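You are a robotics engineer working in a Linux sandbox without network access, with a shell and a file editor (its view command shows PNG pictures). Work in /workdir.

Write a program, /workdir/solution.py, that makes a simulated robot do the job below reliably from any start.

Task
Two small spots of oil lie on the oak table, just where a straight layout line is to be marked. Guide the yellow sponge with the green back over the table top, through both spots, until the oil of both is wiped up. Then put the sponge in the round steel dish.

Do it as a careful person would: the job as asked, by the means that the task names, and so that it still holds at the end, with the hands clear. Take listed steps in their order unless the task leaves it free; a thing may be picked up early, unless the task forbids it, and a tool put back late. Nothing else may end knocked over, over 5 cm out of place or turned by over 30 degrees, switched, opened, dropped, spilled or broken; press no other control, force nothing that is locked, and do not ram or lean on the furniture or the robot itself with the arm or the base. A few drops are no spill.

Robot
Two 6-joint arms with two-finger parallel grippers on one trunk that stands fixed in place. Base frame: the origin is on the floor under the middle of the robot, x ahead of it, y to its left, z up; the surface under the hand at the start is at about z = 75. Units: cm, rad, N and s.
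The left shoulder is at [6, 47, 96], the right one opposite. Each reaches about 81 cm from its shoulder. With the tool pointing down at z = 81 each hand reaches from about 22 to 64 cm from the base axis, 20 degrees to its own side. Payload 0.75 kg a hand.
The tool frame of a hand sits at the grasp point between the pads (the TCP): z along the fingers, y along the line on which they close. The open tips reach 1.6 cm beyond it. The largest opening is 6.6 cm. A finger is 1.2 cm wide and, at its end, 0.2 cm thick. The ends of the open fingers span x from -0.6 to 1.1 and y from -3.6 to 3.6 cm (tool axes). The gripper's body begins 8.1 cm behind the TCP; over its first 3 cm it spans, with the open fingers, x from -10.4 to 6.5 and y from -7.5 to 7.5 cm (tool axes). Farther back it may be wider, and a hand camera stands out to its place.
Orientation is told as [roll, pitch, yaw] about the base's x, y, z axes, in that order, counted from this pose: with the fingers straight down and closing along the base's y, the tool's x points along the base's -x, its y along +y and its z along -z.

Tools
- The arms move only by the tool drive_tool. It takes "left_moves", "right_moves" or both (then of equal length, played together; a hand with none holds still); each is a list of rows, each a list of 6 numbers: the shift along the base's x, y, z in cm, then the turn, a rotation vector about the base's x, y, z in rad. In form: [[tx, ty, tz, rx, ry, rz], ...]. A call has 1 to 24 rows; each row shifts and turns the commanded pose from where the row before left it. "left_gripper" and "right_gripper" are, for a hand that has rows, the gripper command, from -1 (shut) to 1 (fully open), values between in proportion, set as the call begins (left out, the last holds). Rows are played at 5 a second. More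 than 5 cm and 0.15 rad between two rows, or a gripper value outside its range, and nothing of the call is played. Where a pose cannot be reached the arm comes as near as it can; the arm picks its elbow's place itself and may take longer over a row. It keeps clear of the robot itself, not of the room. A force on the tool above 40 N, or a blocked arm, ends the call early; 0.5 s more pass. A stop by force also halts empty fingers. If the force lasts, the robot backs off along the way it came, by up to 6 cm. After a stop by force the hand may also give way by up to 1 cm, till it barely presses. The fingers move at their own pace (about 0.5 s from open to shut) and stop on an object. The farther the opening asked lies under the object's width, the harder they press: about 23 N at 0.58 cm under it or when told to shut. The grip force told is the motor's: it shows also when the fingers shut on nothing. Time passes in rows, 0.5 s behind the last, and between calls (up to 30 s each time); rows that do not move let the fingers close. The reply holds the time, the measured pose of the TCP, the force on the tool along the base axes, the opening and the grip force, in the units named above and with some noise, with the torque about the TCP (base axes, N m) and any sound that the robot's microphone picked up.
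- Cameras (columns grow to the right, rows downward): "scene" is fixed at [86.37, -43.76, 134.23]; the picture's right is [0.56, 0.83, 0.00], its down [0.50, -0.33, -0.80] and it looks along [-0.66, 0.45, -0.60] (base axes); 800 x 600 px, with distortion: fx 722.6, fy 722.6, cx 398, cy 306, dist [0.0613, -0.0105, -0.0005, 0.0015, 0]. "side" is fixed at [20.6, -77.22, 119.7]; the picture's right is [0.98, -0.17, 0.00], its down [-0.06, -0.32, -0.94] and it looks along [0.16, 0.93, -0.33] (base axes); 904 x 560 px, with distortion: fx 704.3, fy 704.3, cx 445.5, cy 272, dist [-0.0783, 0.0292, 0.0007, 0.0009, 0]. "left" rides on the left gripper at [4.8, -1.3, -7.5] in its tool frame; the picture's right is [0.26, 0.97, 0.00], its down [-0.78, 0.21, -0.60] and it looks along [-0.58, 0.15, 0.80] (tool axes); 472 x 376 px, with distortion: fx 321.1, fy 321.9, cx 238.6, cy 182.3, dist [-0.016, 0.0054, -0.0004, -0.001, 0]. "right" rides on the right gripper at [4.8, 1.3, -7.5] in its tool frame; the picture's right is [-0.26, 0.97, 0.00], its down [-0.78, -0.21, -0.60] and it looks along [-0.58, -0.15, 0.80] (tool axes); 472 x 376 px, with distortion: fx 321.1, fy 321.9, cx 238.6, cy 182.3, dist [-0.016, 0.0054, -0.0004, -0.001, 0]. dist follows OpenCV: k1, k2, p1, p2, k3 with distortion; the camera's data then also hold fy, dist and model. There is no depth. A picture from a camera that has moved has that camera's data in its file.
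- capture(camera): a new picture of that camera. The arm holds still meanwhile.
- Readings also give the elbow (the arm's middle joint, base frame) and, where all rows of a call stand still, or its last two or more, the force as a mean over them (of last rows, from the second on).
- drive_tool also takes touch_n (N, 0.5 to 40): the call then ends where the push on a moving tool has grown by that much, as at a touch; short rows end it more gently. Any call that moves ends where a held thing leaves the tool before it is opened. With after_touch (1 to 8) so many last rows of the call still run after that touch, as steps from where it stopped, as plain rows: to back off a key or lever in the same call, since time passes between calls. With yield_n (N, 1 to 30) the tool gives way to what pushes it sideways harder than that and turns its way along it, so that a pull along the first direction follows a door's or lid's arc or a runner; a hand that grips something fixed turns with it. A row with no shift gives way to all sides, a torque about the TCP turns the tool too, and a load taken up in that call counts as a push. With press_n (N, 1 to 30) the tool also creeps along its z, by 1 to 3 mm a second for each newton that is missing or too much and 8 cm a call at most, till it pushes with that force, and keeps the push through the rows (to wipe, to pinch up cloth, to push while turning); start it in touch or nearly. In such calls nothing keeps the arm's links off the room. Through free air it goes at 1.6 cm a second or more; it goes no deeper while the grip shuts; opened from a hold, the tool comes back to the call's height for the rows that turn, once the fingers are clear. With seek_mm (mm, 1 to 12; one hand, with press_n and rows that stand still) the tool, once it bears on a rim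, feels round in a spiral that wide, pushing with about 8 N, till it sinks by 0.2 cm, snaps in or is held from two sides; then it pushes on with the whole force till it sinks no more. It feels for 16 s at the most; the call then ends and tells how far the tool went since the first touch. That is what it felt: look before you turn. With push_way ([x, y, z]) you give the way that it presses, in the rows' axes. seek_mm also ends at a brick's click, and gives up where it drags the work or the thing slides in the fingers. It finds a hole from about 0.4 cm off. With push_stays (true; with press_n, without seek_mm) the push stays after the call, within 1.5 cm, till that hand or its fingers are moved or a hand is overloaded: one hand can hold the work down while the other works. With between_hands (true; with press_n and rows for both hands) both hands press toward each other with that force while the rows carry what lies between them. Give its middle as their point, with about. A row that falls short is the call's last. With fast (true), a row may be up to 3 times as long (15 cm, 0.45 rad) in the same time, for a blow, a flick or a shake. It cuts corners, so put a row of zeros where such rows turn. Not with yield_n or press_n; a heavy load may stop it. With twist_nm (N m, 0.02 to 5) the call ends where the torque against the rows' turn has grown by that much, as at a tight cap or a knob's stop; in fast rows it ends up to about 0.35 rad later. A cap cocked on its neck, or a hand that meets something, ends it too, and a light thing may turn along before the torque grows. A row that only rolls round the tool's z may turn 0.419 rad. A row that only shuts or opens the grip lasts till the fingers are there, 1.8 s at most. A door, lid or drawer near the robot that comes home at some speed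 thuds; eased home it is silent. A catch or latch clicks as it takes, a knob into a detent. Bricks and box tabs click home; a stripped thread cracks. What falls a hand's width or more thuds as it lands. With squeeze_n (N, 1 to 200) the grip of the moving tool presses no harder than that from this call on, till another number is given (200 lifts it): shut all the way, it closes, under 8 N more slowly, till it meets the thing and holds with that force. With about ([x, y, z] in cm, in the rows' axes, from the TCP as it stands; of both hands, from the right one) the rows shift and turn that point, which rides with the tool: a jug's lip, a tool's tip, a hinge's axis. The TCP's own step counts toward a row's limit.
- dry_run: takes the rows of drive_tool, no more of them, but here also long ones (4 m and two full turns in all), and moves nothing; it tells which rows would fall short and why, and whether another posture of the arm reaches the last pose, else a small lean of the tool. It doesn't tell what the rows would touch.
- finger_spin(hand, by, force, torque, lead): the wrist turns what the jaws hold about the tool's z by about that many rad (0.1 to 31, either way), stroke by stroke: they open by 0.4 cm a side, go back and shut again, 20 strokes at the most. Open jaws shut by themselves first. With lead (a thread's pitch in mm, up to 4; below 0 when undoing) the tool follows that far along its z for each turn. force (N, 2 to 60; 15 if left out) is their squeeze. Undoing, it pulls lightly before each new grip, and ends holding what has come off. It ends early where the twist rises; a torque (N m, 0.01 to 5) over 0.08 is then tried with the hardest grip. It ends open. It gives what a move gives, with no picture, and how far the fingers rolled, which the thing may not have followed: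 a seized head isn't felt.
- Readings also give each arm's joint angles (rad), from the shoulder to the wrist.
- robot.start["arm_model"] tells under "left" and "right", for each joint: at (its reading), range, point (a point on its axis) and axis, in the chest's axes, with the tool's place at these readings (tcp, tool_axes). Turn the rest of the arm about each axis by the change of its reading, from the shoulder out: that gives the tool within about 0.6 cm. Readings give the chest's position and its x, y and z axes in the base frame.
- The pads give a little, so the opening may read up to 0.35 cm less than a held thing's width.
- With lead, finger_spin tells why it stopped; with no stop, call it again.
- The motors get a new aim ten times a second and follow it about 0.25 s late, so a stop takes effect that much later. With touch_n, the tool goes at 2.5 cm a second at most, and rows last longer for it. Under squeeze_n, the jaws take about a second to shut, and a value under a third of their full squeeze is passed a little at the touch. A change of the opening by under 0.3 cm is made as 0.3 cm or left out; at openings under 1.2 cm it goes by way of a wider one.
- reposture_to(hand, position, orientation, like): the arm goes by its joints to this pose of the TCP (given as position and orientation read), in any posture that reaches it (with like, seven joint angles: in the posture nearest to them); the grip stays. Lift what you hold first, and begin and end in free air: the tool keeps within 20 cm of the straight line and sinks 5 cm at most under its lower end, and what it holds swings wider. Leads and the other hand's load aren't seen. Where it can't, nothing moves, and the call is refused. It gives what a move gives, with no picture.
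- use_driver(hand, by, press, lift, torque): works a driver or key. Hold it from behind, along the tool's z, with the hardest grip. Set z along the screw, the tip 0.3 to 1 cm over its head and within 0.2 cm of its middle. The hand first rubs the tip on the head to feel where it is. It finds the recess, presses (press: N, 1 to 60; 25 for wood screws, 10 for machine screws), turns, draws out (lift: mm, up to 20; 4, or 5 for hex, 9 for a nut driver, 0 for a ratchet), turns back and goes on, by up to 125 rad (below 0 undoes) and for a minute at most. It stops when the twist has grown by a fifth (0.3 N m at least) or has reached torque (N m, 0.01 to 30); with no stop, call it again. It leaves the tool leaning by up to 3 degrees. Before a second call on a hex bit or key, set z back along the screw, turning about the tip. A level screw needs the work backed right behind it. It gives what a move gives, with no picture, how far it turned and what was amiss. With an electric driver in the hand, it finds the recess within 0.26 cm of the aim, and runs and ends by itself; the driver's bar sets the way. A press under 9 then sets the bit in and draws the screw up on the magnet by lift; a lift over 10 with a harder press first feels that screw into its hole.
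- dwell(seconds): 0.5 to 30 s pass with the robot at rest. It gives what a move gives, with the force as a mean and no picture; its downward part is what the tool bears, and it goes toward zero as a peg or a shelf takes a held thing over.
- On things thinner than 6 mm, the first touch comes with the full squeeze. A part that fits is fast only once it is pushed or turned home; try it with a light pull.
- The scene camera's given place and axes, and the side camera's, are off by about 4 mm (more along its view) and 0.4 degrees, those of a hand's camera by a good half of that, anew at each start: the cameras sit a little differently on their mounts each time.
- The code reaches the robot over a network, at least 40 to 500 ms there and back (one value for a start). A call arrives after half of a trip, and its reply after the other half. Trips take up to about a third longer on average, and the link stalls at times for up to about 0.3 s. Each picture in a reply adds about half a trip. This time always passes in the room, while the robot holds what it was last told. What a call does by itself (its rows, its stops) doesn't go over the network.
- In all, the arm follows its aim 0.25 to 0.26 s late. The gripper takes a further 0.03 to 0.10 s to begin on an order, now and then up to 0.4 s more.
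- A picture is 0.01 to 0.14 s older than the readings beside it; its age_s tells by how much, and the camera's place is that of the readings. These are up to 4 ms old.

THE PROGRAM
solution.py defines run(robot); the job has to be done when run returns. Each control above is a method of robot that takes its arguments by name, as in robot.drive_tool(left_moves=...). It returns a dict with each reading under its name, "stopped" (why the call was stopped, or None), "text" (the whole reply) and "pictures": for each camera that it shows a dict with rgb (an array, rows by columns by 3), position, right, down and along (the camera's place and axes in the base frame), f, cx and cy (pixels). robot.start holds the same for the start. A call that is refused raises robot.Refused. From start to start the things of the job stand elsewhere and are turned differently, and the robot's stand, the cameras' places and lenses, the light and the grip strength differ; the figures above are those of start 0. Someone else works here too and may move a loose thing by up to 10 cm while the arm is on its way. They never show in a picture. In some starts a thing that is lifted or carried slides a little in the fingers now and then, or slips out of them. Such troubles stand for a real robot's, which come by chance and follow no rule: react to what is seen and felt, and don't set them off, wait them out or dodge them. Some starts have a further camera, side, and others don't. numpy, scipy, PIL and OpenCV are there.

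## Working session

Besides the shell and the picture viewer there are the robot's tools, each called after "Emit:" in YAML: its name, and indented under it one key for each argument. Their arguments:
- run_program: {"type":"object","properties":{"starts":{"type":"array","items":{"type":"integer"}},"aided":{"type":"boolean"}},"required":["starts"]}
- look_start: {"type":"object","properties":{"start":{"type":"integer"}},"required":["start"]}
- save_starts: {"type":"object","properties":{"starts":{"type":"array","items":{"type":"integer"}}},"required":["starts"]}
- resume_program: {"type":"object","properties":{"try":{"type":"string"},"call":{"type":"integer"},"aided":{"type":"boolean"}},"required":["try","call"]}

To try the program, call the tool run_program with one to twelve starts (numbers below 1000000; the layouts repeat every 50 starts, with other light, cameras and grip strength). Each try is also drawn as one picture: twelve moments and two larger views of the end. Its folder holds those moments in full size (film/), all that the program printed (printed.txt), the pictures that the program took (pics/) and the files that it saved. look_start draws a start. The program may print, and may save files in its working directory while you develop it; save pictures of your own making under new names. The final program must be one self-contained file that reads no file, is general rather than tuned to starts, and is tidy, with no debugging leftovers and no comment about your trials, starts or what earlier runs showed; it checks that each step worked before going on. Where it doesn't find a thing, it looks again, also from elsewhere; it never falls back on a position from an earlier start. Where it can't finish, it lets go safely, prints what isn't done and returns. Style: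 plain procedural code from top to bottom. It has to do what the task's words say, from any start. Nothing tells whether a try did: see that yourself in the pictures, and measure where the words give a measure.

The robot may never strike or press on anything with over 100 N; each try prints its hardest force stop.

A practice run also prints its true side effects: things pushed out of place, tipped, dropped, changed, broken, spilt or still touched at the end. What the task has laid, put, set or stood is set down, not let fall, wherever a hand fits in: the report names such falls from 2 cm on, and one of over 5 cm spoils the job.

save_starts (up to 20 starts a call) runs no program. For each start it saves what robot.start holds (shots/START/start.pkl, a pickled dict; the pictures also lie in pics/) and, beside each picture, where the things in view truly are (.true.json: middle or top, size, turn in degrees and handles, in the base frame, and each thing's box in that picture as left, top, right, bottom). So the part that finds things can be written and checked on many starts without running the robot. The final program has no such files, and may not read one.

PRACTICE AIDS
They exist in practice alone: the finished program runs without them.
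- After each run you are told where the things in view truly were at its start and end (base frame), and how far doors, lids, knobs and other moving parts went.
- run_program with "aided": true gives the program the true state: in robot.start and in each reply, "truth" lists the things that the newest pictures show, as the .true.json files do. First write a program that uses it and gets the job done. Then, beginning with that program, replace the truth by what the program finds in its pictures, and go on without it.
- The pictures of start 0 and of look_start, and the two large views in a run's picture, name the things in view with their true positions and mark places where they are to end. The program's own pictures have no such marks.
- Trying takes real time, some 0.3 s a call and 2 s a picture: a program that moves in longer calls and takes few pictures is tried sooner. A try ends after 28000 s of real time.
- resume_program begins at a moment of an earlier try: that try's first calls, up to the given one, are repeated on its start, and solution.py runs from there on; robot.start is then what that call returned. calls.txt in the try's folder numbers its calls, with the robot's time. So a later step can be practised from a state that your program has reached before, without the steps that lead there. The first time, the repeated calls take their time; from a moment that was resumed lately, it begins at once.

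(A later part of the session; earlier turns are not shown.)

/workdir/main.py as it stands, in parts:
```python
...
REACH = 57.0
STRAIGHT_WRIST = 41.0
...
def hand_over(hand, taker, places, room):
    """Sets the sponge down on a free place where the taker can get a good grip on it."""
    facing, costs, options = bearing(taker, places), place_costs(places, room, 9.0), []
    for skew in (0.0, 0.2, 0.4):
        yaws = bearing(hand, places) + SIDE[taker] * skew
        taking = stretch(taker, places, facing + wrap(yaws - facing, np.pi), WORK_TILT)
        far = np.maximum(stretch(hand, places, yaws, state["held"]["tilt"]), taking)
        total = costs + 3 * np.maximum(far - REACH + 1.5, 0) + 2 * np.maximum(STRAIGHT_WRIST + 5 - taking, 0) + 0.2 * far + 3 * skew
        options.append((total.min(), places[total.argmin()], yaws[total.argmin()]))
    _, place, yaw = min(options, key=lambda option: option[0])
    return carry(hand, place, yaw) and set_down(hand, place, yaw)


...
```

Emit:
run_program:
  starts: [39,37,29,14]
  aided: true

```text
start 39: the program ran to its end; ended at 181 s after 102 calls; force stops 0; side effects: none; picture: runs/035_start39/film.png
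truly, at the start (base frame, cm): sponge middle [38.8, 7.3, 76.6]; parts dish top [56.3, -19.3, 76.4], turned -97.0 degrees; steel parts dish middle [56.3, -19.3, 77.1], turned -97.0 degrees; hex key middle [54.5, 24.0, 75.2], turned -86.0 degrees
truly, at the end (base frame, cm): sponge middle [57.2, -18.8, 78.0]; parts dish top [56.3, -19.3, 76.4], turned -97.0 degrees; turntable power switch middle [35.2, -65.0, 82.3], turned to 0.0 degrees (shut 0.0, open 60.0); turntable mode switch middle [35.2, -70.5, 82.3], turned to 0.0 degrees (shut 0.0, open 60.0); red practice cube middle [54.3, 42.3, 76.8], turned -92.0 degrees; blue practice cube middle [54.3, 38.5, 76.8], turned -90.0 degrees; cube tray middle [56.2, 38.5, 75.8], turned -90.0 degrees; turntable speed switch middle [35.2, -76.0, 82.3], turned to 0.0 degrees (shut 0.0, open 60.0); thumb screw middle [57.5, 49.8, 76.4], turned -90.0 degrees; hex key middle [54.5, 24.0, 75.2], turned -86.0 degrees; turntable disc middle [49.5, -76.0, 82.2], turned to 0.0 degrees (shut 0.0, open 360.0); steel parts dish middle [56.3, -19.3, 77.1], turned -97.0 degrees
truly, parts that move: turntable power switch turns from 0 (shut) to 60 (open) degrees: 0 at the start, 0 to 0 on the way, 0 at the end; turntable mode switch turns from 0 (shut) to 60 (open) degrees: 0 at the start, 0 to 0 on the way, 0 at the end; turntable speed switch turns from 0 (shut) to 60 (open) degrees: 0 at the start, 0 to 0 on the way, 0 at the end; turntable disc turns from 0 (shut) to 360 (open) degrees: 0 at the start, 0 to 0 on the way, 0 at the end; laptop power key slides from 0 (shut) to 1 (open) mm: -0 at the start, -0 to -0 on the way, -0 at the end; mouse wheel turns from 0 (shut) to 360 (open) degrees: -0 at the start, -0 to -0 on the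 way, -0 at the end
Done.
miss sponge [38.5  7.1 78.2] right y0.5 t0.40 s57 oh5.6 grasp [0.3 0.4] STOP(32s stopped in row 6 (right hand): the held  w3.8) oh4.5 oil0 oh4.5 oil0 film0.021 oh4.3 oil0 film0.007 oh4.5 <<MISS>> slide5.2 LETGO True | sponge [ 56.5 -18.3  79.6] slide7.2 slide3.5 LETGO True | PUSHED sponge [ 56.6 -19.1  79.6] flat

start 37: the program ran to its end; ended at 184 s after 105 calls; force stops 0; side effects: parts dish was pushed out of place; parts dish is still touched; sponge is still touched; picture: runs/035_start37/film.png
truly, at the start (base frame, cm): sponge middle [32.2, 7.5, 76.6]; parts dish top [52.0, -10.0, 76.4], turned -90.0 degrees; steel parts dish middle [52.0, -10.0, 77.1], turned -90.0 degrees; hex key middle [49.5, 24.0, 75.2], turned -86.0 degrees; green practice cube middle [49.3, 34.7, 76.8], turned -88.0 degrees
truly, at the end (base frame, cm): sponge middle [30.4, -43.3, 102.5]; steel parts dish middle [31.8, -46.6, 100.7], turned -86.0 degrees; turntable power switch middle [30.2, -65.0, 82.3], turned to 0.0 degrees (shut 0.0, open 60.0); red practice cube middle [49.3, 42.3, 76.8], turned -92.0 degrees; blue practice cube middle [49.3, 38.5, 76.8], turned -90.0 degrees; green practice cube middle [49.3, 34.7, 76.8], turned -88.0 degrees; turntable mode switch middle [30.2, -70.5, 82.3], turned to 0.0 degrees (shut 0.0, open 60.0); yellow practice cube middle [53.1, 42.3, 76.8], turned -91.0 degrees; cube tray middle [51.2, 38.5, 75.8], turned -90.0 degrees; black practice cube middle [53.1, 38.5, 76.8], turned -89.0 degrees; thumb screw middle [52.5, 53.4, 76.4], turned -90.0 degrees; thumb screw middle [52.5, 57.0, 76.4], turned -90.0 degrees; turntable speed switch middle [30.2, -76.0, 82.3], turned to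 0.0 degrees (shut 0.0, open 60.0); hex key middle [49.5, 24.0, 75.2], turned -86.0 degrees; turntable disc middle [44.5, -76.0, 82.2], turned to 0.0 degrees (shut 0.0, open 360.0); turntable reset button middle [30.2, -81.5, 81.7], slid to -0.0 (shut 0.0, open 0.3)
truly, parts that move: yellow box stop release knob turns from 0 (shut) to 40 (open) degrees: -0 at the start, -0 to -0 on the way, -0 at the end; turntable power switch turns from 0 (shut) to 60 (open) degrees: 0 at the start, 0 to 0 on the way, 0 at the end; turntable mode switch turns from 0 (shut) to 60 (open) degrees: 0 at the start, 0 to 0 on the way, 0 at the end; turntable speed switch turns from 0 (shut) to 60 (open) degrees: 0 at the start, 0 to 0 on the way, 0 at the end; turntable disc turns from 0 (shut) to 360 (open) degrees: 0 at the start, 0 to 0 on the way, 0 at the end; turntable reset button slides from 0 (shut) to 3 (open) mm: -0 at the start, -0 to -0 on the way, -0 at the end; yellow box stop button slides from 0 (shut) to 5 (open) mm: -0 at the start, -0 to -0 on the way, -0 at the end
Not done: the sponge is not in the dish.
miss_side sponge [32.1  7.7 78.2] right y0.4 t0.40 s55 oh4.6 grasp [-0.7  1.5] oh3.5 oil0 oh3.2 oil0 film0.024 oh3.5 oil0 film0.009 oh3.2 <<MISS>> slide5.0 STOP(127s stopped in row 3 (right hand): the held  w3.8) slide5.0 SHAKE SHAKE LETGO True |

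start 29: the program ran to its end; ended at 182 s after 102 calls; force stops 0; side effects: none; picture: runs/035_start29/film.png
truly, at the start (base frame, cm): sponge middle [38.6, 3.8, 76.6]; parts dish top [51.5, -10.8, 76.4], turned -85.0 degrees; steel parts dish middle [51.5, -10.8, 77.1], turned -85.0 degrees; hex key middle [49.5, 24.0, 75.2], turned -86.0 degrees; green practice cube middle [49.3, 34.7, 76.8], turned -88.0 degrees; turntable power switch middle [30.2, -65.0, 82.3], turned to 0.0 degrees (shut 0.0, open 60.0); blue practice cube middle [49.3, 38.5, 76.8], turned -90.0 degrees; black practice cube middle [53.1, 38.5, 76.8], turned -89.0 degrees; cube tray middle [51.2, 38.5, 75.8], turned -90.0 degrees
truly, at the end (base frame, cm): sponge middle [52.1, -10.1, 78.0]; parts dish top [51.4, -10.8, 76.4], turned -85.0 degrees; turntable power switch middle [30.2, -65.0, 82.3], turned to 0.0 degrees (shut 0.0, open 60.0); red practice cube middle [49.3, 42.3, 76.8], turned -92.0 degrees; blue practice cube middle [49.3, 38.5, 76.8], turned -90.0 degrees; green practice cube middle [49.3, 34.7, 76.8], turned -88.0 degrees; turntable mode switch middle [30.2, -70.5, 82.3], turned to 0.0 degrees (shut 0.0, open 60.0); yellow practice cube middle [53.1, 42.3, 76.8], turned -91.0 degrees; cube tray middle [51.2, 38.5, 75.8], turned -90.0 degrees; black practice cube middle [53.1, 38.5, 76.8], turned -89.0 degrees; thumb screw middle [52.5, 49.8, 76.4], turned -90.0 degrees; turntable speed switch middle [30.2, -76.0, 82.3], turned to 0.0 degrees (shut 0.0, open 60.0); hex key middle [49.5, 24.0, 75.2], turned -86.0 degrees; turntable disc middle [44.5, -76.0, 82.2], turned to 0.0 degrees (shut 0.0, open 360.0); yellow box stop release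 knob middle [68.5, 39.7, 87.4], turned to -0.0 degrees (shut 0.0, open 40.0); yellow box stop button middle [68.5, 39.7, 86.2], slid to -0.0 (shut 0.0, open 0.5)
truly, parts that move: turntable power switch turns from 0 (shut) to 60 (open) degrees: 0 at the start, 0 to 0 on the way, 0 at the end; yellow box stop release knob turns from 0 (shut) to 40 (open) degrees: -0 at the start, -0 to -0 on the way, -0 at the end; yellow box stop button slides from 0 (shut) to 5 (open) mm: -0 at the start, -0 to -0 on the way, -0 at the end; turntable mode switch turns from 0 (shut) to 60 (open) degrees: 0 at the start, 0 to 0 on the way, 0 at the end; turntable speed switch turns from 0 (shut) to 60 (open) degrees: 0 at the start, 0 to 0 on the way, 0 at the end; turntable disc turns from 0 (shut) to 360 (open) degrees: 0 at the start, 0 to 0 on the way, 0 at the end
Done.
miss sponge [38.4  4.5 78.2] right y0.0 t0.40 s57 STOP(27s stopped in row 1 (right hand): the held  w3.9) oh4.5 grasp [ 0.3 -0.9] oh3.4 oil0 oh3.4 oil0 film0.025 oh3.4 oil0 film0.008 oh3.5 <<MISS>> slide5.3 LETGO True | sponge [53.4 -8.5 79.6] slide6.6 slide3.5 SHAKE LETGO True | PUSHED sponge [52.1 -9.6 79.6] flat

start 14: the program ran to its end; ended at 289 s after 197 calls; force stops 0; side effects: none; picture: runs/035_start14/film.png
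truly, at the start (base frame, cm): sponge middle [32.7, 12.4, 76.6]; parts dish top [51.2, -3.1, 76.4], turned 85.0 degrees; steel parts dish middle [51.2, -3.1, 77.1], turned 85.0 degrees; hex key middle [49.5, 29.0, 75.2], turned -86.0 degrees
truly, at the end (base frame, cm): sponge middle [49.3, -2.3, 78.0]; parts dish top [50.2, -2.9, 76.4], turned 95.0 degrees; turntable power switch middle [30.2, -60.0, 82.3], turned to 0.0 degrees (shut 0.0, open 60.0); blue practice cube middle [49.3, 43.5, 76.8], turned -90.0 degrees; red practice cube middle [49.3, 47.3, 76.8], turned -92.0 degrees; green practice cube middle [49.3, 39.7, 76.8], turned -88.0 degrees; cube tray middle [51.2, 43.5, 75.8], turned -90.0 degrees; black practice cube middle [53.1, 43.5, 76.8], turned -89.0 degrees; yellow practice cube middle [53.1, 47.3, 76.8], turned -91.0 degrees; thumb screw middle [52.5, 54.8, 76.4], turned -90.0 degrees; hex key middle [49.5, 29.0, 75.2], turned -86.0 degrees; thumb screw middle [52.5, 58.4, 76.4], turned -90.0 degrees; turntable disc middle [44.5, -71.0, 82.2], turned to 0.0 degrees (shut 0.0, open 360.0); thumb screw middle [52.5, 62.0, 76.4], turned -90.0 degrees; yellow box stop release knob middle [68.5, 44.7, 87.4], turned to -0.0 degrees (shut 0.0, open 40.0); yellow box stop button middle [68.5, 44.7, 86.2], slid to -0.0 (shut 0.0, open 0.5)
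truly, parts that move: yellow box stop release knob turns from 0 (shut) to 40 (open) degrees: -0 at the start, -0 to -0 on the way, -0 at the end; yellow box stop button slides from 0 (shut) to 5 (open) mm: -0 at the start, -0 to -0 on the way, -0 at the end; turntable power switch turns from 0 (shut) to 60 (open) degrees: 0 at the start, 0 to 0 on the way, 0 at the end; turntable disc turns from 0 (shut) to 360 (open) degrees: 0 at the start, 0 to 0 on the way, 0 at the end
Done.
miss_side sponge [32.  12.7 78.2] left y-2.2 t0.00 s43 oh4.8 grasp [0.7 0.5] slide6.3 slide5.2 STOP(58s stopped in row 3 (left hand): the held t w3.9) slide4.7 LETGO True | sponge [29.7 13.5 78.2] left y-1.3 t0.00 s41 oh4.9 grasp [0.6 0.5] slide6.3 LETGO True | sponge [29.7 11.3 78.2] right y1.7 t0.40 s56 oh4.7 grasp [ 1.  -0.9] oh2.2 oil0 oh2.3 oil0 film0.015 oh2.4 <<MISS>> slide5.4 SHAKE SHAKE SHAKE SHAKE STOP(238s stopped in row 2 (right hand): the held  w3.6) SHAKE SHAKE LETGO True | sponge [46.3 -2.4 79.6] slide5.9 slide3.5 LETGO True | PUSHED sponge [48.8 -2.1 79.6] flat
```

```bash
cd /workdir; grep -n "MISS" runs/035_start37/log.txt; sed -n '/<<MISS>>/,/LETGO/p' runs/035_start37/log.txt; echo; sed -n '/^slide6.3/,/LETGO/p' runs/035_start14/log.txt | head -24
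```

```text
79:<<MISS>>
<<MISS>>
   r t 113.5 p [49.6 -5.  82.2] err [-0.2 -0.3  0.5] F [-1.4, -2.7, 6.4] w 3.73 6.8
   r t 115.1 p [49.6 -5.  80.8] err [ 0.  -0.1  0.9] F [3.5, 3.7, 7.6] w 3.73 7.2
SET_DOWN True
PUT_IN_DISH True
   r t 116.8 p [49.3 -5.  80.2] err [-0.3 -0.1  0.4] F [2.8, 4.1, 5.2] w 6.6 0.0
   sight [49.9 -5.8 82. ] [34.4 12.4 -1.7] misfit 0.01 tips [ 0.3 -2.8 -3.1] [-0.3  3.8 -4. ]
   r t 118.7 p [49.4 -5.2 79.9] err [-0.3 -0.2  0.1] F [-0.8, 0.4, 2.8] w 6.6 0.1
   r t 120.6 p [48.2 -6.3 79.8] err [-0.4 -0.4 -1.6] F [18.5, 15.5, -4.9] w 6.6 0.0
   r t 122.2 p [47.  -7.4 79.8] err [-0.6 -0.6 -2.2] F [17.2, 15.1, -9.0] w 6.6 0.1
   r t 123.9 p [45.7 -8.5 80.1] err [-0.8 -0.8 -2.6] F [16.6, 14.1, -10.5] w 6.6 0.2
slide5.0
   sight [ 46.1 -10.6  84.1] [26.5 15.7 -7.7] misfit 0.00 tips [ 0.1 -2.  -6. ] [-1.1  4.5 -5.9]
   r t 126.6 p [45.6 -8.4 80.2] err [0. 0. 0.] F [-4.0, -3.1, 0.3] w 3.8 9.2
STOP(127s stopped in row 3 (right hand): the held  w3.8)
   r t 128.1 p [45.6 -8.4 80.2] err [-0.  0. -0.] F [-4.1, -3.3, 0.6] w 3.8 9.0
   r t 131.3 p [50.2 -3.  80.2] err [ 0.  -0.1  0. ] F [-19.3, -18.3, 1.3] w 3.8 8.7
   r t 132.9 p [50.2 -3.  80.2] err [ 0.  -0.1 -0. ] F [-12.1, -9.7, 1.0] w 6.6 0.1
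   sight [49.5 -7.2 85.9] [ 16.7   1.6 -18. ] misfit 0.00 tips [ 1.   1.7 -8.4] [-1.   7.6 -6.4]
   r t 135.1 p [50.  -2.7 80.2] err [-0.  0. -0.] F [-10.0, -10.0, 1.4] w 6.6 0.6
   r t 137.0 p [48.9 -3.8 80. ] err [-0.  -0.1 -1.8] F [18.2, 19.9, -7.1] w 6.6 0.4
   r t 138.6 p [47.8 -5.  80.2] err [-0.1 -0.4 -2.4] F [17.3, 18.0, -11.0] w 6.6 0.5
   r t 140.3 p [46.7 -5.8 80.9] err [-0.2 -0.4 -2.3] F [16.8, 17.0, -10.1] w 6.6 0.5
   r t 141.6 p [46.4 -6.1 80.9] err [-0.1 -0.5 -2.2] F [17.1, 17.2, -10.8] w 6.6 0.6
slide5.0
   sight [49.5 -6.4 73.7] [ 65.5  18.2 -53.6] misfit 11.27 tips [ 1.1 -4.1  4.4] [5.4 0.7 5.9]
   r t 144.4 p [46.4 -6.1 85.7] err [-0.1 -0.4 -2.6] F [-0.7, -1.1, -13.3] w 6.6 0.3
   sight [49.2 -6.1 78.5] [ 68.7  14.8 -41.1] misfit 3.76 tips [ 0.2 -3.5  5. ] [4.3 1.5 6.3]
SHAKE
   sight [42.4 -8.9 83.3] [111.6  14.9 -36.5] misfit 0.83 tips [-2.2 -5.7 -2.9] [ 4.2 -4.6 -1.9]
SHAKE
   sight [41.4 -8.9 84.4] [111.3   1.8 -38.4] misfit 0.05 tips [-1.7 -6.  -4.4] [ 4.3 -4.7 -2.1]
LETGO True |

slide6.3
   sight [30.3 14.6 78.7] [-76.4   2.8   4. ] misfit 0.02 tips [-1.5 -3.3 -2.3] [-1.2  3.3 -2.5]
   l t 45.7 p [30.1 15.9 78. ] err [-0.4  0.7 -0.4] F [6.3, -6.4, 0.0] w 3.85 7.5
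   l t 48.3 p [31.5 10.9 78.5] err [-0.2  0.6  0.5] F [-10.4, 13.2, 2.1] w 3.85 7.4
   l t 49.9 p [31.6 10.9 78.5] err [-0.2  0.6  0.5] F [-9.1, 13.4, 2.3] w 6.56 0.0
   sight [31.8  9.9 78.5] [-77.   -0.7   3.3] misfit 0.02 tips [-1.4 -3.3 -1.5] [-1.1  3.3 -1.6]
   l t 51.7 p [30.9 12.2 78.1] err [-0.5  0.5 -0.7] F [9.7, -14.3, -6.6] w 6.56 0.5
   l t 53.3 p [30.7 13.7 77.9] err [-0.5  0.6 -0.7] F [8.9, -13.5, -5.5] w 6.56 0.1
   l t 54.8 p [30.5 15.  78. ] err [-0.5  0.6 -0.6] F [10.3, -13.0, -6.2] w 6.56 0.5
   l t 56.2 p [30.2 16.  78. ] err [-0.5  0.6 -0.5] F [8.1, -13.6, -5.2] w 6.56 0.5
slide5.2
   sight [30.6 14.4 78.5] [-76.    0.6   3.3] misfit 0.03 tips [-2.1 -3.3 -2.1] [-1.7  3.3 -2.2]
   l t 58.3 p [30.3 16.  78.1] err [0. 0. 0.] F [-2.0, 1.0, 0.2] w 3.85 6.8
STOP(58s stopped in row 3 (left hand): the held t w3.9)
   l t 59.7 p [30.3 15.9 78.1] err [ 0. -0.  0.] F [-1.3, 1.5, -0.1] w 3.83 6.3
   l t 62.4 p [31.8 10.8 78.3] err [0.1 0.2 0.2] F [-9.1, 14.2, 2.7] w 3.83 6.5
   l t 64.0 p [31.8 10.8 78.3] err [0.1 0.1 0.2] F [-6.7, 10.8, 1.8] w 6.6 0.1
   sight [32.2  9.2 78.4] [-76.3  -0.3   3.3] misfit 0.02 tips [-2.  -3.3 -1.8] [-1.7  3.3 -1.7]
   l t 65.4 p [31.6 10.7 78.3] err [-0.   0.   0.2] F [-9.0, 10.6, 2.5] w 6.6 0.1
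   l t 67.0 p [31.2 12.1 78. ] err [-0.2  0.1 -1. ] F [9.1, -13.5, -6.9] w 6.6 0.0
   l t 68.6 p [31.  13.6 78. ] err [-0.2  0.2 -0.9] F [9.8, -13.3, -6.7] w 6.6 0.1
   l t 70.0 p [30.6 14.9 78. ] err [-0.3  0.1 -0.9] F [10.1, -13.0, -6.8] w 6.6 0.1
   l t 71.2 p [30.6 15.2 77.9] err [-0.3  0.1 -0.9] F [10.4, -13.4, -6.4] w 6.6 0.0
slide4.7
```

```bash
cd /workdir; python - <<'EOF'
s = open("main.py").read()
a = """        total = costs + 3 * np.maximum(far - REACH + 1.5, 0) + 2 * np.maximum(STRAIGHT_WRIST + 5 - taking, 0) + 0.2 * far + 3 * skew
"""
b = """        strain = 3 * np.maximum(far - REACH + 1.5, 0) + 2 * np.maximum(STRAIGHT_WRIST + 5 - taking, 0)
        total = costs + strain + 0.2 * far + 3 * skew
"""
assert s.count(a) == 1
open("main.py", "w").write(s.replace(a, b))
EOF
cp main.py solution.py; python -c "import solution"; grep -n "open(\|truth\|print(\|#" solution.py; python - <<'EOF'
import ast, re
src = open("/workdir/solution.py").read()
t = ast.parse(src)
names = [n.name for n in t.body if isinstance(n, ast.FunctionDef)] + [x.id for n in t.body if isinstance(n, ast.Assign) for tg in n.targets for x in ast.walk(tg) if isinstance(x, ast.Name)]
print("unused:", [n for n in names if len(re.findall(r"\b%s\b" % n, src)) < 2])
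EOF
sed -n '/^# Moving/,/^def picture/p' solution.py
```

```text
35:# Geometry
109:# Seeing the sponge
210:# Seeing the oil, the dish and the free table
314:# Moving
416:# Taking and releasing the sponge
634:# Carrying
707:# Wiping
774:# Putting the sponge in the dish
830:# The job
848:        print("Not done: the oil spots were not found.")
860:            print("Done." if wiped else "Not done: the sponge is in the dish, but the oil is not all wiped up.")
877:            print("The sponge does not come off the open fingers.")
880:    print("Not done: the sponge is not in the dish" + ("." if wiped else " and the oil is not all wiped up."))
unused: ['run']
# Moving

def measured(hand):
    reading = state["reading"]
    return np.array(reading[hand + "_position"], float), turn("xyz", reading[hand + "_orientation"]) @ DOWN


def holding(hand):
    return state["reading"][hand + "_gripper_force"] > 2 and state["reading"][hand + "_grip_width"] < 5


def send(hand, rows, **options):
    """One call of drive_tool; returns why it was stopped, or None."""
    try:
        state["reading"] = state["robot"].drive_tool(**{hand + "_moves": rows}, **options)
        stopped = state["reading"]["stopped"]
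    except state["robot"].Refused as refusal:
        stopped = f"refused: {refusal}"
    if stopped:
        state["aim"][hand] = measured(hand)
    return stopped


def play(hand, poses, speed, grip):
    """Moves the aim through the poses at speed cm a row; returns why it was stopped, or None."""
    position, R = state["aim"][hand]
    rows = []
    for goal, goal_R in poses:
        shift, spin = goal - position, rotvec(goal_R @ R.T)
        count = int(np.ceil(max(1, np.linalg.norm(shift) / speed, np.linalg.norm(spin) / min(0.12, 0.15 * speed))))
        rows += [(np.r_[shift, spin] / count).tolist()] * count
        position, R = goal, goal_R
    rows += [[0.0] * 6] * (2 if poses else 4)
    fingers = {} if grip is None else {hand + "_gripper": grip}
    for k in range(0, len(rows), 24):
        stopped = send(hand, rows[k:k + 24], **fingers)
        if stopped:
            return stopped
    state["aim"][hand] = position, R
    return None


def drive(hand, poses, speed=2.5, grip=None):
    """Plays the poses, and goes on where the soft sponge only gave in the grip; True if the hand got there."""
    for _ in range(4):
        stopped = play(hand, poses, speed, grip)
        if not stopped or "left the tool" not in stopped or not holding(hand):
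            break
    (aim, aim_R), (position, R) = state["aim"][hand], measured(hand)
    if np.linalg.norm(position - aim) > 4.5 or np.linalg.norm(rotvec(R @ aim_R.T)) > 0.25:
        state["aim"][hand] = position, R
        return False
    return not stopped


def picture(camera):
```

Emit:
run_program:
  starts: [40,41,42,43,44,45,46,47,48,49]

```text
start 40: the program ran to its end; ended at 117 s after 71 calls; force stops 0; side effects: none; picture: runs/036_start40/film.png
truly, at the start (base frame, cm): sponge middle [29.8, 0.9, 76.6]; parts dish top [47.0, -15.0, 76.4], turned -90.0 degrees; steel parts dish middle [47.0, -15.0, 77.1], turned -90.0 degrees; hex key middle [44.5, 19.0, 75.2], turned -86.0 degrees; green practice cube middle [44.3, 29.7, 76.8], turned -88.0 degrees; blue practice cube middle [44.3, 33.5, 76.8], turned -90.0 degrees; black practice cube middle [48.1, 33.5, 76.8], turned -89.0 degrees; cube tray middle [46.2, 33.5, 75.8], turned -90.0 degrees; red practice cube middle [44.3, 37.3, 76.8], turned -92.0 degrees; yellow practice cube middle [48.1, 37.3, 76.8], turned -91.0 degrees
truly, at the end (base frame, cm): sponge middle [47.3, -14.3, 78.0]; parts dish top [46.9, -15.0, 76.4], turned -89.0 degrees; red practice cube middle [44.3, 37.3, 76.8], turned -92.0 degrees; blue practice cube middle [44.3, 33.5, 76.8], turned -90.0 degrees; thumb screw middle [47.5, 44.8, 76.4], turned -90.0 degrees; yellow practice cube middle [48.1, 37.3, 76.8], turned -91.0 degrees; thumb screw middle [47.5, 48.4, 76.4], turned -90.0 degrees; green practice cube middle [44.3, 29.7, 76.8], turned -88.0 degrees; thumb screw middle [47.5, 52.0, 76.4], turned -90.0 degrees; black practice cube middle [48.1, 33.5, 76.8], turned -89.0 degrees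; cube tray middle [46.2, 33.5, 75.8], turned -90.0 degrees; yellow box stop release knob middle [63.5, 34.7, 87.4], turned to -0.0 degrees (shut 0.0, open 40.0); yellow box stop button middle [63.5, 34.7, 86.2], slid to -0.0 (shut 0.0, open 0.5); hex key middle [44.5, 19.0, 75.2], turned -86.0 degrees; yellow stop box middle [63.5, 35.4, 82.3], turned -90.0 degrees; steel parts dish middle [46.9, -15.0, 77.1], turned -89.0 degrees
truly, parts that move: yellow box stop release knob turns from 0 (shut) to 40 (open) degrees: -0 at the start, -0 to -0 on the way, -0 at the end; yellow box stop button slides from 0 (shut) to 5 (open) mm: -0 at the start, -0 to -0 on the way, -0 at the end
Done.

start 41: the program ran to its end; ended at 198 s after 108 calls; force stops 0; side effects: none; picture: runs/036_start41/film.png
truly, at the start (base frame, cm): sponge middle [38.2, 16.2, 76.6]; parts dish top [51.2, -9.8, 76.4], turned 179.0 degrees; steel parts dish middle [51.2, -9.8, 77.1], turned 179.0 degrees; hex key middle [49.5, 29.0, 75.2], turned -86.0 degrees
truly, at the end (base frame, cm): sponge middle [51.9, -9.4, 78.0]; parts dish top [51.2, -9.8, 76.4], turned 179.0 degrees; turntable power switch middle [30.2, -60.0, 82.3], turned to 0.0 degrees (shut 0.0, open 60.0); turntable mode switch middle [30.2, -65.5, 82.3], turned to 0.0 degrees (shut 0.0, open 60.0); blue practice cube middle [49.3, 43.5, 76.8], turned -90.0 degrees; red practice cube middle [49.3, 47.3, 76.8], turned -92.0 degrees; green practice cube middle [49.3, 39.7, 76.8], turned -88.0 degrees; cube tray middle [51.2, 43.5, 75.8], turned -90.0 degrees; black practice cube middle [53.1, 43.5, 76.8], turned -89.0 degrees; yellow practice cube middle [53.1, 47.3, 76.8], turned -91.0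 degrees; turntable speed switch middle [30.2, -71.0, 82.3], turned to 0.0 degrees (shut 0.0, open 60.0); hex key middle [49.5, 29.0, 75.2], turned -86.0 degrees; turntable disc middle [44.5, -71.0, 82.2], turned to 0.0 degrees (shut 0.0, open 360.0); turntable reset button middle [30.2, -76.5, 81.7], slid to -0.0 (shut 0.0, open 0.3); yellow box stop release knob middle [68.5, 44.7, 87.4], turned to -0.0 degrees (shut 0.0, open 40.0); yellow stop box middle [68.5, 45.4, 82.3], turned -90.0 degrees
truly, parts that move: yellow box stop release knob turns from 0 (shut) to 40 (open) degrees: -0 at the start, -0 to -0 on the way, -0 at the end; turntable power switch turns from 0 (shut) to 60 (open) degrees: 0 at the start, 0 to 0 on the way, 0 at the end; turntable mode switch turns from 0 (shut) to 60 (open) degrees: 0 at the start, 0 to 0 on the way, 0 at the end; turntable speed switch turns from 0 (shut) to 60 (open) degrees: 0 at the start, 0 to 0 on the way, 0 at the end; turntable disc turns from 0 (shut) to 360 (open) degrees: 0 at the start, 0 to 0 on the way, 0 at the end; turntable reset button slides from 0 (shut) to 3 (open) mm: -0 at the start, -0 to -0 on the way, -0 at the end; turntable start button slides from 0 (shut) to 3 (open) mm: -0 at the start, -0 to -0 on the way, -0 at the end; mouse wheel turns from 0 (shut) to 360 (open) degrees: -0 at the start, -0 to -0 on the way, -0 at the end
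Done.

start 42: the program ran to its end; ended at 92 s after 56 calls; force stops 0; side effects: sponge was laid on the spill, not wiped over it; picture: runs/036_start42/film.png
truly, at the start (base frame, cm): sponge middle [46.5, 13.3, 76.6]; parts dish top [50.1, -8.8, 76.4], turned -180.0 degrees; steel parts dish middle [50.1, -8.8, 77.1], turned -180.0 degrees; hex key middle [49.5, 24.0, 75.2], turned -86.0 degrees; green practice cube middle [49.3, 34.7, 76.8], turned -88.0 degrees; blue practice cube middle [49.3, 38.5, 76.8], turned -90.0 degrees; black practice cube middle [53.1, 38.5, 76.8], turned -89.0 degrees; cube tray middle [51.2, 38.5, 75.8], turned -90.0 degrees; red practice cube middle [49.3, 42.3, 76.8], turned -92.0 degrees
truly, at the end (base frame, cm): sponge middle [46.0, 15.6, 78.3]; parts dish top [50.1, -8.8, 76.4], turned -180.0 degrees; hex key middle [49.5, 24.0, 75.2], turned -86.0 degrees; green practice cube middle [49.3, 34.7, 76.8], turned -88.0 degrees; blue practice cube middle [49.3, 38.5, 76.8], turned -90.0 degrees; black practice cube middle [53.1, 38.5, 76.8], turned -89.0 degrees; cube tray middle [51.2, 38.5, 75.8], turned -90.0 degrees; red practice cube middle [49.3, 42.3, 76.8], turned -92.0 degrees; yellow practice cube middle [53.1, 42.3, 76.8], turned -91.0 degrees; steel parts dish middle [50.1, -8.8, 77.1], turned -180.0 degrees; turntable power switch middle [30.2, -65.0, 82.3], turned to 0.0 degrees (shut 0.0, open 60.0); turntable mode switch middle [30.2, -70.5, 82.3], turned to 0.0 degrees (shut 0.0, open 60.0); fixture plate middle [85.7, 19.0, 78.5], turned -90.0 degrees; turntable speed switch middle [30.2, -76.0, 82.3], turned to 0.0 degrees (shut 0.0, open 60.0); turntable disc middle [44.5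, -76.0, 82.2], turned to 0.0 degrees (shut 0.0, open 360.0); turntable reset button middle [30.2, -81.5, 81.7], slid to -0.0 (shut 0.0, open 0.3)
truly, parts that move: yellow box stop release knob turns from 0 (shut) to 40 (open) degrees: -0 at the start, -0 to -0 on the way, -0 at the end; turntable power switch turns from 0 (shut) to 60 (open) degrees: 0 at the start, 0 to 0 on the way, 0 at the end; turntable mode switch turns from 0 (shut) to 60 (open) degrees: 0 at the start, 0 to 0 on the way, 0 at the end; turntable speed switch turns from 0 (shut) to 60 (open) degrees: 0 at the start, 0 to 0 on the way, 0 at the end; turntable disc turns from 0 (shut) to 360 (open) degrees: 0 at the start, 0 to 0 on the way, 0 at the end; turntable reset button slides from 0 (shut) to 3 (open) mm: -0 at the start, -0 to -0 on the way, -0 at the end
The sponge does not come off the open fingers.
Not done: the sponge is not in the dish and the oil is not all wiped up.

start 43: the program ran to its end; ended at 191 s after 105 calls; force stops 0; side effects: none; picture: runs/036_start43/film.png
truly, at the start (base frame, cm): sponge middle [39.3, 25.1, 76.6]; parts dish top [52.0, -5.0, 76.4], turned -90.0 degrees; steel parts dish middle [52.0, -5.0, 77.1], turned -90.0 degrees; hex key middle [49.5, 29.0, 75.2], turned -86.0 degrees; green practice cube middle [49.3, 39.7, 76.8], turned -88.0 degrees
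truly, at the end (base frame, cm): sponge middle [52.6, -4.5, 78.0]; parts dish top [51.9, -5.1, 76.4], turned -89.0 degrees; turntable power switch middle [30.2, -60.0, 82.3], turned to 0.0 degrees (shut 0.0, open 60.0); turntable mode switch middle [30.2, -65.5, 82.3], turned to 0.0 degrees (shut 0.0, open 60.0); blue practice cube middle [49.3, 43.5, 76.8], turned -90.0 degrees; red practice cube middle [49.3, 47.3, 76.8], turned -92.0 degrees; green practice cube middle [49.3, 39.7, 76.8], turned -88.0 degrees; turntable speed switch middle [30.2, -71.0, 82.3], turned to 0.0 degrees (shut 0.0, open 60.0); cube tray middle [51.2, 43.5, 75.8], turned -90.0 degrees; black practice cube middle [53.1, 43.5, 76.8], turned -89.0 degrees; yellow practice cube middle [53.1, 47.3, 76.8], turned -91.0 degrees; hex key middle [49.5, 29.0, 75.2], turned -86.0 degrees; turntable disc middle [44.5, -71.0, 82.2], turned to 0.0 degrees (shut 0.0, open 360.0); turntable reset button middle [30.2, -76.5, 81.7], slid to -0.0 (shut 0.0, open 0.3); turntable start button middle [30.2, -82.0, 81.7], slid to -0.0 (shut 0.0, open 0.3); yellow stop box middle [68.5, 45.4, 82.3], turned -90.0 degrees
truly, parts that move: yellow box stop release knob turns from 0 (shut) to 40 (open) degrees: -0 at the start, -0 to -0 on the way, -0 at the end; turntable mode switch turns from 0 (shut) to 60 (open) degrees: 0 at the start, 0 to 0 on the way, 0 at the end; turntable speed switch turns from 0 (shut) to 60 (open) degrees: 0 at the start, 0 to 0 on the way, 0 at the end; turntable disc turns from 0 (shut) to 360 (open) degrees: 0 at the start, 0 to 0 on the way, 0 at the end; turntable reset button slides from 0 (shut) to 3 (open) mm: -0 at the start, -0 to -0 on the way, -0 at the end; turntable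 start button slides from 0 (shut) to 3 (open) mm: -0 at the start, -0 to -0 on the way, -0 at the end; turntable power switch turns from 0 (shut) to 60 (open) degrees: 0 at the start, 0 to 0 on the way, 0 at the end
Done.

start 44: the program ran to its end; ended at 168 s after 109 calls; force stops 0; side effects: none; picture: runs/036_start44/film.png
truly, at the start (base frame, cm): sponge middle [45.6, 5.6, 76.6]; parts dish top [52.0, -15.0, 76.4], turned -90.0 degrees; steel parts dish middle [52.0, -15.0, 77.1], turned -90.0 degrees; hex key middle [49.5, 19.0, 75.2], turned -86.0 degrees; green practice cube middle [49.3, 29.7, 76.8], turned -88.0 degrees
truly, at the end (base frame, cm): sponge middle [52.5, -14.5, 78.0]; parts dish top [52.0, -15.0, 76.4], turned -90.0 degrees; turntable power switch middle [30.2, -70.0, 82.3], turned to 0.0 degrees (shut 0.0, open 60.0); red practice cube middle [49.3, 37.3, 76.8], turned -92.0 degrees; blue practice cube middle [49.3, 33.5, 76.8], turned -90.0 degrees; thumb screw middle [52.5, 44.8, 76.4], turned -90.0 degrees; green practice cube middle [49.3, 29.7, 76.8], turned -88.0 degrees; yellow practice cube middle [53.1, 37.3, 76.8], turned -91.0 degrees; cube tray middle [51.2, 33.5, 75.8], turned -90.0 degrees; black practice cube middle [53.1, 33.5, 76.8], turned -89.0 degrees; turntable mode switch middle [30.2, -75.5, 82.3], turned to 0.0 degrees (shut 0.0, open 60.0); turntable speed switch middle [30.2, -81.0, 82.3], turned to 0.0 degrees (shut 0.0, open 60.0); hex key middle [49.5, 19.0, 75.2], turned -86.0 degrees; yellow box stop release knob middle [68.5, 34.7, 87.4], turned to -0.0 degrees (shut 0.0, open 40.0); turntable disc middle [44.5, -81.0, 82.2], turned to 0.0 degrees (shut 0.0, open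 360.0); yellow stop box middle [68.5, 35.4, 82.3], turned -90.0 degrees
truly, parts that move: yellow box stop release knob turns from 0 (shut) to 40 (open) degrees: -0 at the start, -0 to -0 on the way, -0 at the end; turntable power switch turns from 0 (shut) to 60 (open) degrees: 0 at the start, 0 to 0 on the way, 0 at the end; turntable mode switch turns from 0 (shut) to 60 (open) degrees: 0 at the start, 0 to 0 on the way, 0 at the end; turntable speed switch turns from 0 (shut) to 60 (open) degrees: 0 at the start, 0 to 0 on the way, 0 at the end; turntable disc turns from 0 (shut) to 360 (open) degrees: 0 at the start, 0 to 0 on the way, 0 at the end
Done.

start 45: the program ran to its end; ended at 300 s after 175 calls; force stops 0; side effects: sponge was laid on the spill, not wiped over it; picture: runs/036_start45/film.png
truly, at the start (base frame, cm): sponge middle [34.9, 6.4, 76.6]; parts dish top [47.0, -10.0, 76.4], turned -90.0 degrees; hex key middle [44.5, 24.0, 75.2], turned -86.0 degrees; steel parts dish middle [47.0, -10.0, 77.1], turned -90.0 degrees; green practice cube middle [44.3, 34.7, 76.8], turned -88.0 degrees; blue practice cube middle [44.3, 38.5, 76.8], turned -90.0 degrees; black practice cube middle [48.1, 38.5, 76.8], turned -89.0 degrees; cube tray middle [46.2, 38.5, 75.8], turned -90.0 degrees; red practice cube middle [44.3, 42.3, 76.8], turned -92.0 degrees
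truly, at the end (base frame, cm): sponge middle [35.3, 7.6, 76.6]; parts dish top [47.0, -10.0, 76.4], turned -90.0 degrees; hex key middle [44.5, 24.0, 75.2], turned -86.0 degrees; steel parts dish middle [47.0, -10.0, 77.1], turned -90.0 degrees; red practice cube middle [44.3, 42.3, 76.8], turned -92.0 degrees; blue practice cube middle [44.3, 38.5, 76.8], turned -90.0 degrees; green practice cube middle [44.3, 34.7, 76.8], turned -88.0 degrees; yellow practice cube middle [48.1, 42.3, 76.8], turned -91.0 degrees; black practice cube middle [48.1, 38.5, 76.8], turned -89.0 degrees; cube tray middle [46.2, 38.5, 75.8], turned -90.0 degrees; thumb screw middle [47.5, 49.8, 76.4], turned -90.0 degrees; thumb screw middle [47.5, 53.4, 76.4], turned -90.0 degrees; thumb screw middle [47.5, 57.0, 76.4], turned -90.0 degrees; yellow box stop release knob middle [63.5, 39.7, 87.4], turned to -0.0 degrees (shut 0.0, open 40.0); yellow box stop button middle [63.5, 39.7, 86.2], slid to -0.0 (shut 0.0, open 0.5); yellow stop box middle [63.5, 40.4, 82.3], turned -90.0 degrees
truly, parts that move: yellow box stop release knob turns from 0 (shut) to 40 (open) degrees: -0 at the start, -0 to -0 on the way, -0 at the end; yellow box stop button slides from 0 (shut) to 5 (open) mm: -0 at the start, -0 to -0 on the way, -0 at the end
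The sponge does not come off the open fingers.
Not done: the sponge is not in the dish and the oil is not all wiped up.

start 46: the program ran to its end; ended at 144 s after 78 calls; force stops 0; side effects: none; picture: runs/036_start46/film.png
truly, at the start (base frame, cm): sponge middle [43.2, 2.9, 76.6]; parts dish top [57.0, -15.0, 76.4], turned -90.0 degrees; hex key middle [54.5, 19.0, 75.2], turned -86.0 degrees; steel parts dish middle [57.0, -15.0, 77.1], turned -90.0 degrees; green practice cube middle [54.3, 29.7, 76.8], turned -88.0 degrees; blue practice cube middle [54.3, 33.5, 76.8], turned -90.0 degrees; turntable power switch middle [35.2, -70.0, 82.3], turned to 0.0 degrees (shut 0.0, open 60.0); cube tray middle [56.2, 33.5, 75.8], turned -90.0 degrees; black practice cube middle [58.1, 33.5, 76.8], turned -89.0 degrees; red practice cube middle [54.3, 37.3, 76.8], turned -92.0 degrees
truly, at the end (base frame, cm): sponge middle [57.7, -14.5, 78.0]; parts dish top [57.0, -15.0, 76.4], turned -90.0 degrees; turntable power switch middle [35.2, -70.0, 82.3], turned to 0.0 degrees (shut 0.0, open 60.0); red practice cube middle [54.3, 37.3, 76.8], turned -92.0 degrees; blue practice cube middle [54.3, 33.5, 76.8], turned -90.0 degrees; green practice cube middle [54.3, 29.7, 76.8], turned -88.0 degrees; thumb screw middle [57.5, 44.8, 76.4], turned -90.0 degrees; thumb screw middle [57.5, 48.4, 76.4], turned -90.0 degrees; yellow practice cube middle [58.1, 37.3, 76.8], turned -91.0 degrees; thumb screw middle [57.5, 52.0, 76.4], turned -90.0 degrees; cube tray middle [56.2, 33.5, 75.8], turned -90.0 degrees; black practice cube middle [58.1, 33.5, 76.8], turned -89.0 degrees; hex key middle [54.5, 19.0, 75.2], turned -86.0 degrees
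truly, parts that move: turntable power switch turns from 0 (shut) to 60 (open) degrees: 0 at the start, 0 to 0 on the way, 0 at the end; yellow box stop button slides from 0 (shut) to 5 (open) mm: -0 at the start, -0 to -0 on the way, -0 at the end; yellow box stop release knob turns from 0 (shut) to 40 (open) degrees: -0 at the start, -0 to -0 on the way, -0 at the end
Done.

start 47: the program ran to its end; ended at 192 s after 104 calls; force stops 0; side effects: none; picture: runs/036_start47/film.png
truly, at the start (base frame, cm): sponge middle [40.9, 13.3, 76.6]; parts dish top [49.9, -6.7, 76.4], turned 91.0 degrees; hex key middle [49.5, 24.0, 75.2], turned -86.0 degrees; steel parts dish middle [49.9, -6.7, 77.1], turned 91.0 degrees; green practice cube middle [49.3, 34.7, 76.8], turned -88.0 degrees; blue practice cube middle [49.3, 38.5, 76.8], turned -90.0 degrees; black practice cube middle [53.1, 38.5, 76.8], turned -89.0 degrees; cube tray middle [51.2, 38.5, 75.8], turned -90.0 degrees; red practice cube middle [49.3, 42.3, 76.8], turned -92.0 degrees; yellow practice cube middle [53.1, 42.3, 76.8], turned -91.0 degrees
truly, at the end (base frame, cm): sponge middle [50.4, -6.3, 78.0]; parts dish top [49.9, -6.7, 76.4], turned 91.0 degrees; red practice cube middle [49.3, 42.3, 76.8], turned -92.0 degrees; blue practice cube middle [49.3, 38.5, 76.8], turned -90.0 degrees; green practice cube middle [49.3, 34.7, 76.8], turned -88.0 degrees; yellow practice cube middle [53.1, 42.3, 76.8], turned -91.0 degrees; cube tray middle [51.2, 38.5, 75.8], turned -90.0 degrees; black practice cube middle [53.1, 38.5, 76.8], turned -89.0 degrees; thumb screw middle [52.5, 49.8, 76.4], turned -90.0 degrees; thumb screw middle [52.5, 53.4, 76.4], turned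 -90.0 degrees; thumb screw middle [52.5, 57.0, 76.4], turned -90.0 degrees; hex key middle [49.5, 24.0, 75.2], turned -86.0 degrees; turntable disc middle [44.5, -76.0, 82.2], turned to 0.0 degrees (shut 0.0, open 360.0); yellow box stop release knob middle [68.5, 39.7, 87.4], turned to -0.0 degrees (shut 0.0, open 40.0); yellow box stop button middle [68.5, 39.7, 86.2], slid to -0.0 (shut 0.0, open 0.5); yellow stop box middle [68.5, 40.4, 82.3], turned -90.0 degrees
truly, parts that move: yellow box stop release knob turns from 0 (shut) to 40 (open) degrees: -0 at the start, -0 to -0 on the way, -0 at the end; yellow box stop button slides from 0 (shut) to 5 (open) mm: -0 at the start, -0 to -0 on the way, -0 at the end; turntable disc turns from 0 (shut) to 360 (open) degrees: 0 at the start, 0 to 0 on the way, 0 at the end
Done.

start 48: the program ran to its end; ended at 202 s after 117 calls; force stops 0; side effects: none; picture: runs/036_start48/film.png
truly, at the start (base frame, cm): sponge middle [39.3, 10.3, 76.6]; parts dish top [50.9, -12.3, 76.4], turned -81.0 degrees; steel parts dish middle [50.9, -12.3, 77.1], turned -81.0 degrees; hex key middle [49.5, 24.0, 75.2], turned -86.0 degrees; green practice cube middle [49.3, 34.7, 76.8], turned -88.0 degrees; blue practice cube middle [49.3, 38.5, 76.8], turned -90.0 degrees; black practice cube middle [53.1, 38.5, 76.8], turned -89.0 degrees; cube tray middle [51.2, 38.5, 75.8], turned -90.0 degrees
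truly, at the end (base frame, cm): sponge middle [51.6, -12.1, 78.0]; parts dish top [50.9, -12.3, 76.4], turned -80.0 degrees; turntable power switch middle [30.2, -65.0, 82.3], turned to 0.0 degrees (shut 0.0, open 60.0); red practice cube middle [49.3, 42.3, 76.8], turned -92.0 degrees; blue practice cube middle [49.3, 38.5, 76.8], turned -90.0 degrees; green practice cube middle [49.3, 34.7, 76.8], turned -88.0 degrees; turntable mode switch middle [30.2, -70.5, 82.3], turned to 0.0 degrees (shut 0.0, open 60.0); yellow practice cube middle [53.1, 42.3, 76.8], turned -91.0 degrees; cube tray middle [51.2, 38.5, 75.8], turned -90.0 degrees; black practice cube middle [53.1, 38.5, 76.8], turned -89.0 degrees; thumb screw middle [52.5, 53.4, 76.4], turned -90.0 degrees; thumb screw middle [52.5, 57.0, 76.4], turned -90.0 degrees; hex key middle [49.5, 24.0, 75.2], turned -86.0 degrees; turntable speed switch middle [30.2, -76.0, 82.3], turned to 0.0 degrees (shut 0.0, open 60.0); yellow box stop release knob middle [68.5, 39.7, 87.4], turned to -0.0 degrees (shut 0.0, open 40.0); turntable disc middle [44.5, -76.0, 82.2], turned to 0.0 degrees (shut 0.0, open 360.0)
truly, parts that move: yellow box stop release knob turns from 0 (shut) to 40 (open) degrees: -0 at the start, -0 to -0 on the way, -0 at the end; yellow box stop button slides from 0 (shut) to 5 (open) mm: -0 at the start, -0 to -0 on the way, -0 at the end; turntable power switch turns from 0 (shut) to 60 (open) degrees: 0 at the start, 0 to 0 on the way, 0 at the end; turntable mode switch turns from 0 (shut) to 60 (open) degrees: 0 at the start, 0 to 0 on the way, 0 at the end; turntable speed switch turns from 0 (shut) to 60 (open) degrees: 0 at the start, 0 to 0 on the way, 0 at the end; turntable disc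 turns from 0 (shut) to 360 (open) degrees: 0 at the start, 0 to 0 on the way, 0 at the end; turntable reset button slides from 0 (shut) to 3 (open) mm: -0 at the start, -0 to -0 on the way, -0 at the end
Done.

start 49: the program ran to its end; ended at 465 s after 326 calls; force stops 0; side effects: none; picture: runs/036_start49/film.png
truly, at the start (base frame, cm): sponge middle [33.3, 17.2, 76.6]; parts dish top [52.0, -5.0, 76.4], turned -90.0 degrees; hex key middle [49.5, 29.0, 75.2], turned -86.0 degrees; steel parts dish middle [52.0, -5.0, 77.1], turned -90.0 degrees; green practice cube middle [49.3, 39.7, 76.8], turned -88.0 degrees; blue practice cube middle [49.3, 43.5, 76.8], turned -90.0 degrees; cube tray middle [51.2, 43.5, 75.8], turned -90.0 degrees; red practice cube middle [49.3, 47.3, 76.8], turned -92.0 degrees; yellow box stop release knob middle [68.5, 44.7, 87.4], turned to -0.0 degrees (shut 0.0, open 40.0)
truly, at the end (base frame, cm): sponge middle [51.8, -4.8, 78.0]; parts dish top [51.8, -5.0, 76.4], turned -88.0 degrees; turntable power switch middle [30.2, -60.0, 82.3], turned to 0.0 degrees (shut 0.0, open 60.0); turntable mode switch middle [30.2, -65.5, 82.3], turned to 0.0 degrees (shut 0.0, open 60.0); blue practice cube middle [49.3, 43.5, 76.8], turned -90.0 degrees; green practice cube middle [49.3, 39.7, 76.8], turned -88.0 degrees; turntable speed switch middle [30.2, -71.0, 82.3], turned to 0.0 degrees (shut 0.0, open 60.0); cube tray middle [51.2, 43.5, 75.8], turned -90.0 degrees; hex key middle [49.5, 29.0, 75.2], turned -86.0 degrees; turntable disc middle [44.5, -71.0, 82.2], turned to 0.0 degrees (shut 0.0, open 360.0); yellow box stop release knob middle [68.5, 44.7, 87.4], turned to -0.0 degrees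 (shut 0.0, open 40.0); turntable start button middle [30.2, -82.0, 81.7], slid to -0.0 (shut 0.0, open 0.3)
truly, parts that move: yellow box stop release knob turns from 0 (shut) to 40 (open) degrees: -0 at the start, -0 to -0 on the way, -0 at the end; turntable power switch turns from 0 (shut) to 60 (open) degrees: 0 at the start, 0 to 0 on the way, 0 at the end; turntable mode switch turns from 0 (shut) to 60 (open) degrees: 0 at the start, 0 to 0 on the way, 0 at the end; turntable speed switch turns from 0 (shut) to 60 (open) degrees: 0 at the start, 0 to 0 on the way, 0 at the end; turntable disc turns from 0 (shut) to 360 (open) degrees: 0 at the start, 0 to 0 on the way, 0 at the end; turntable start button slides from 0 (shut) to 3 (open) mm: -0 at the start, -0 to -0 on the way, -0 at the end; yellow box stop button slides from 0 (shut) to 5 (open) mm: -0 at the start, -0 to -0 on the way, -0 at the end
Done.
```

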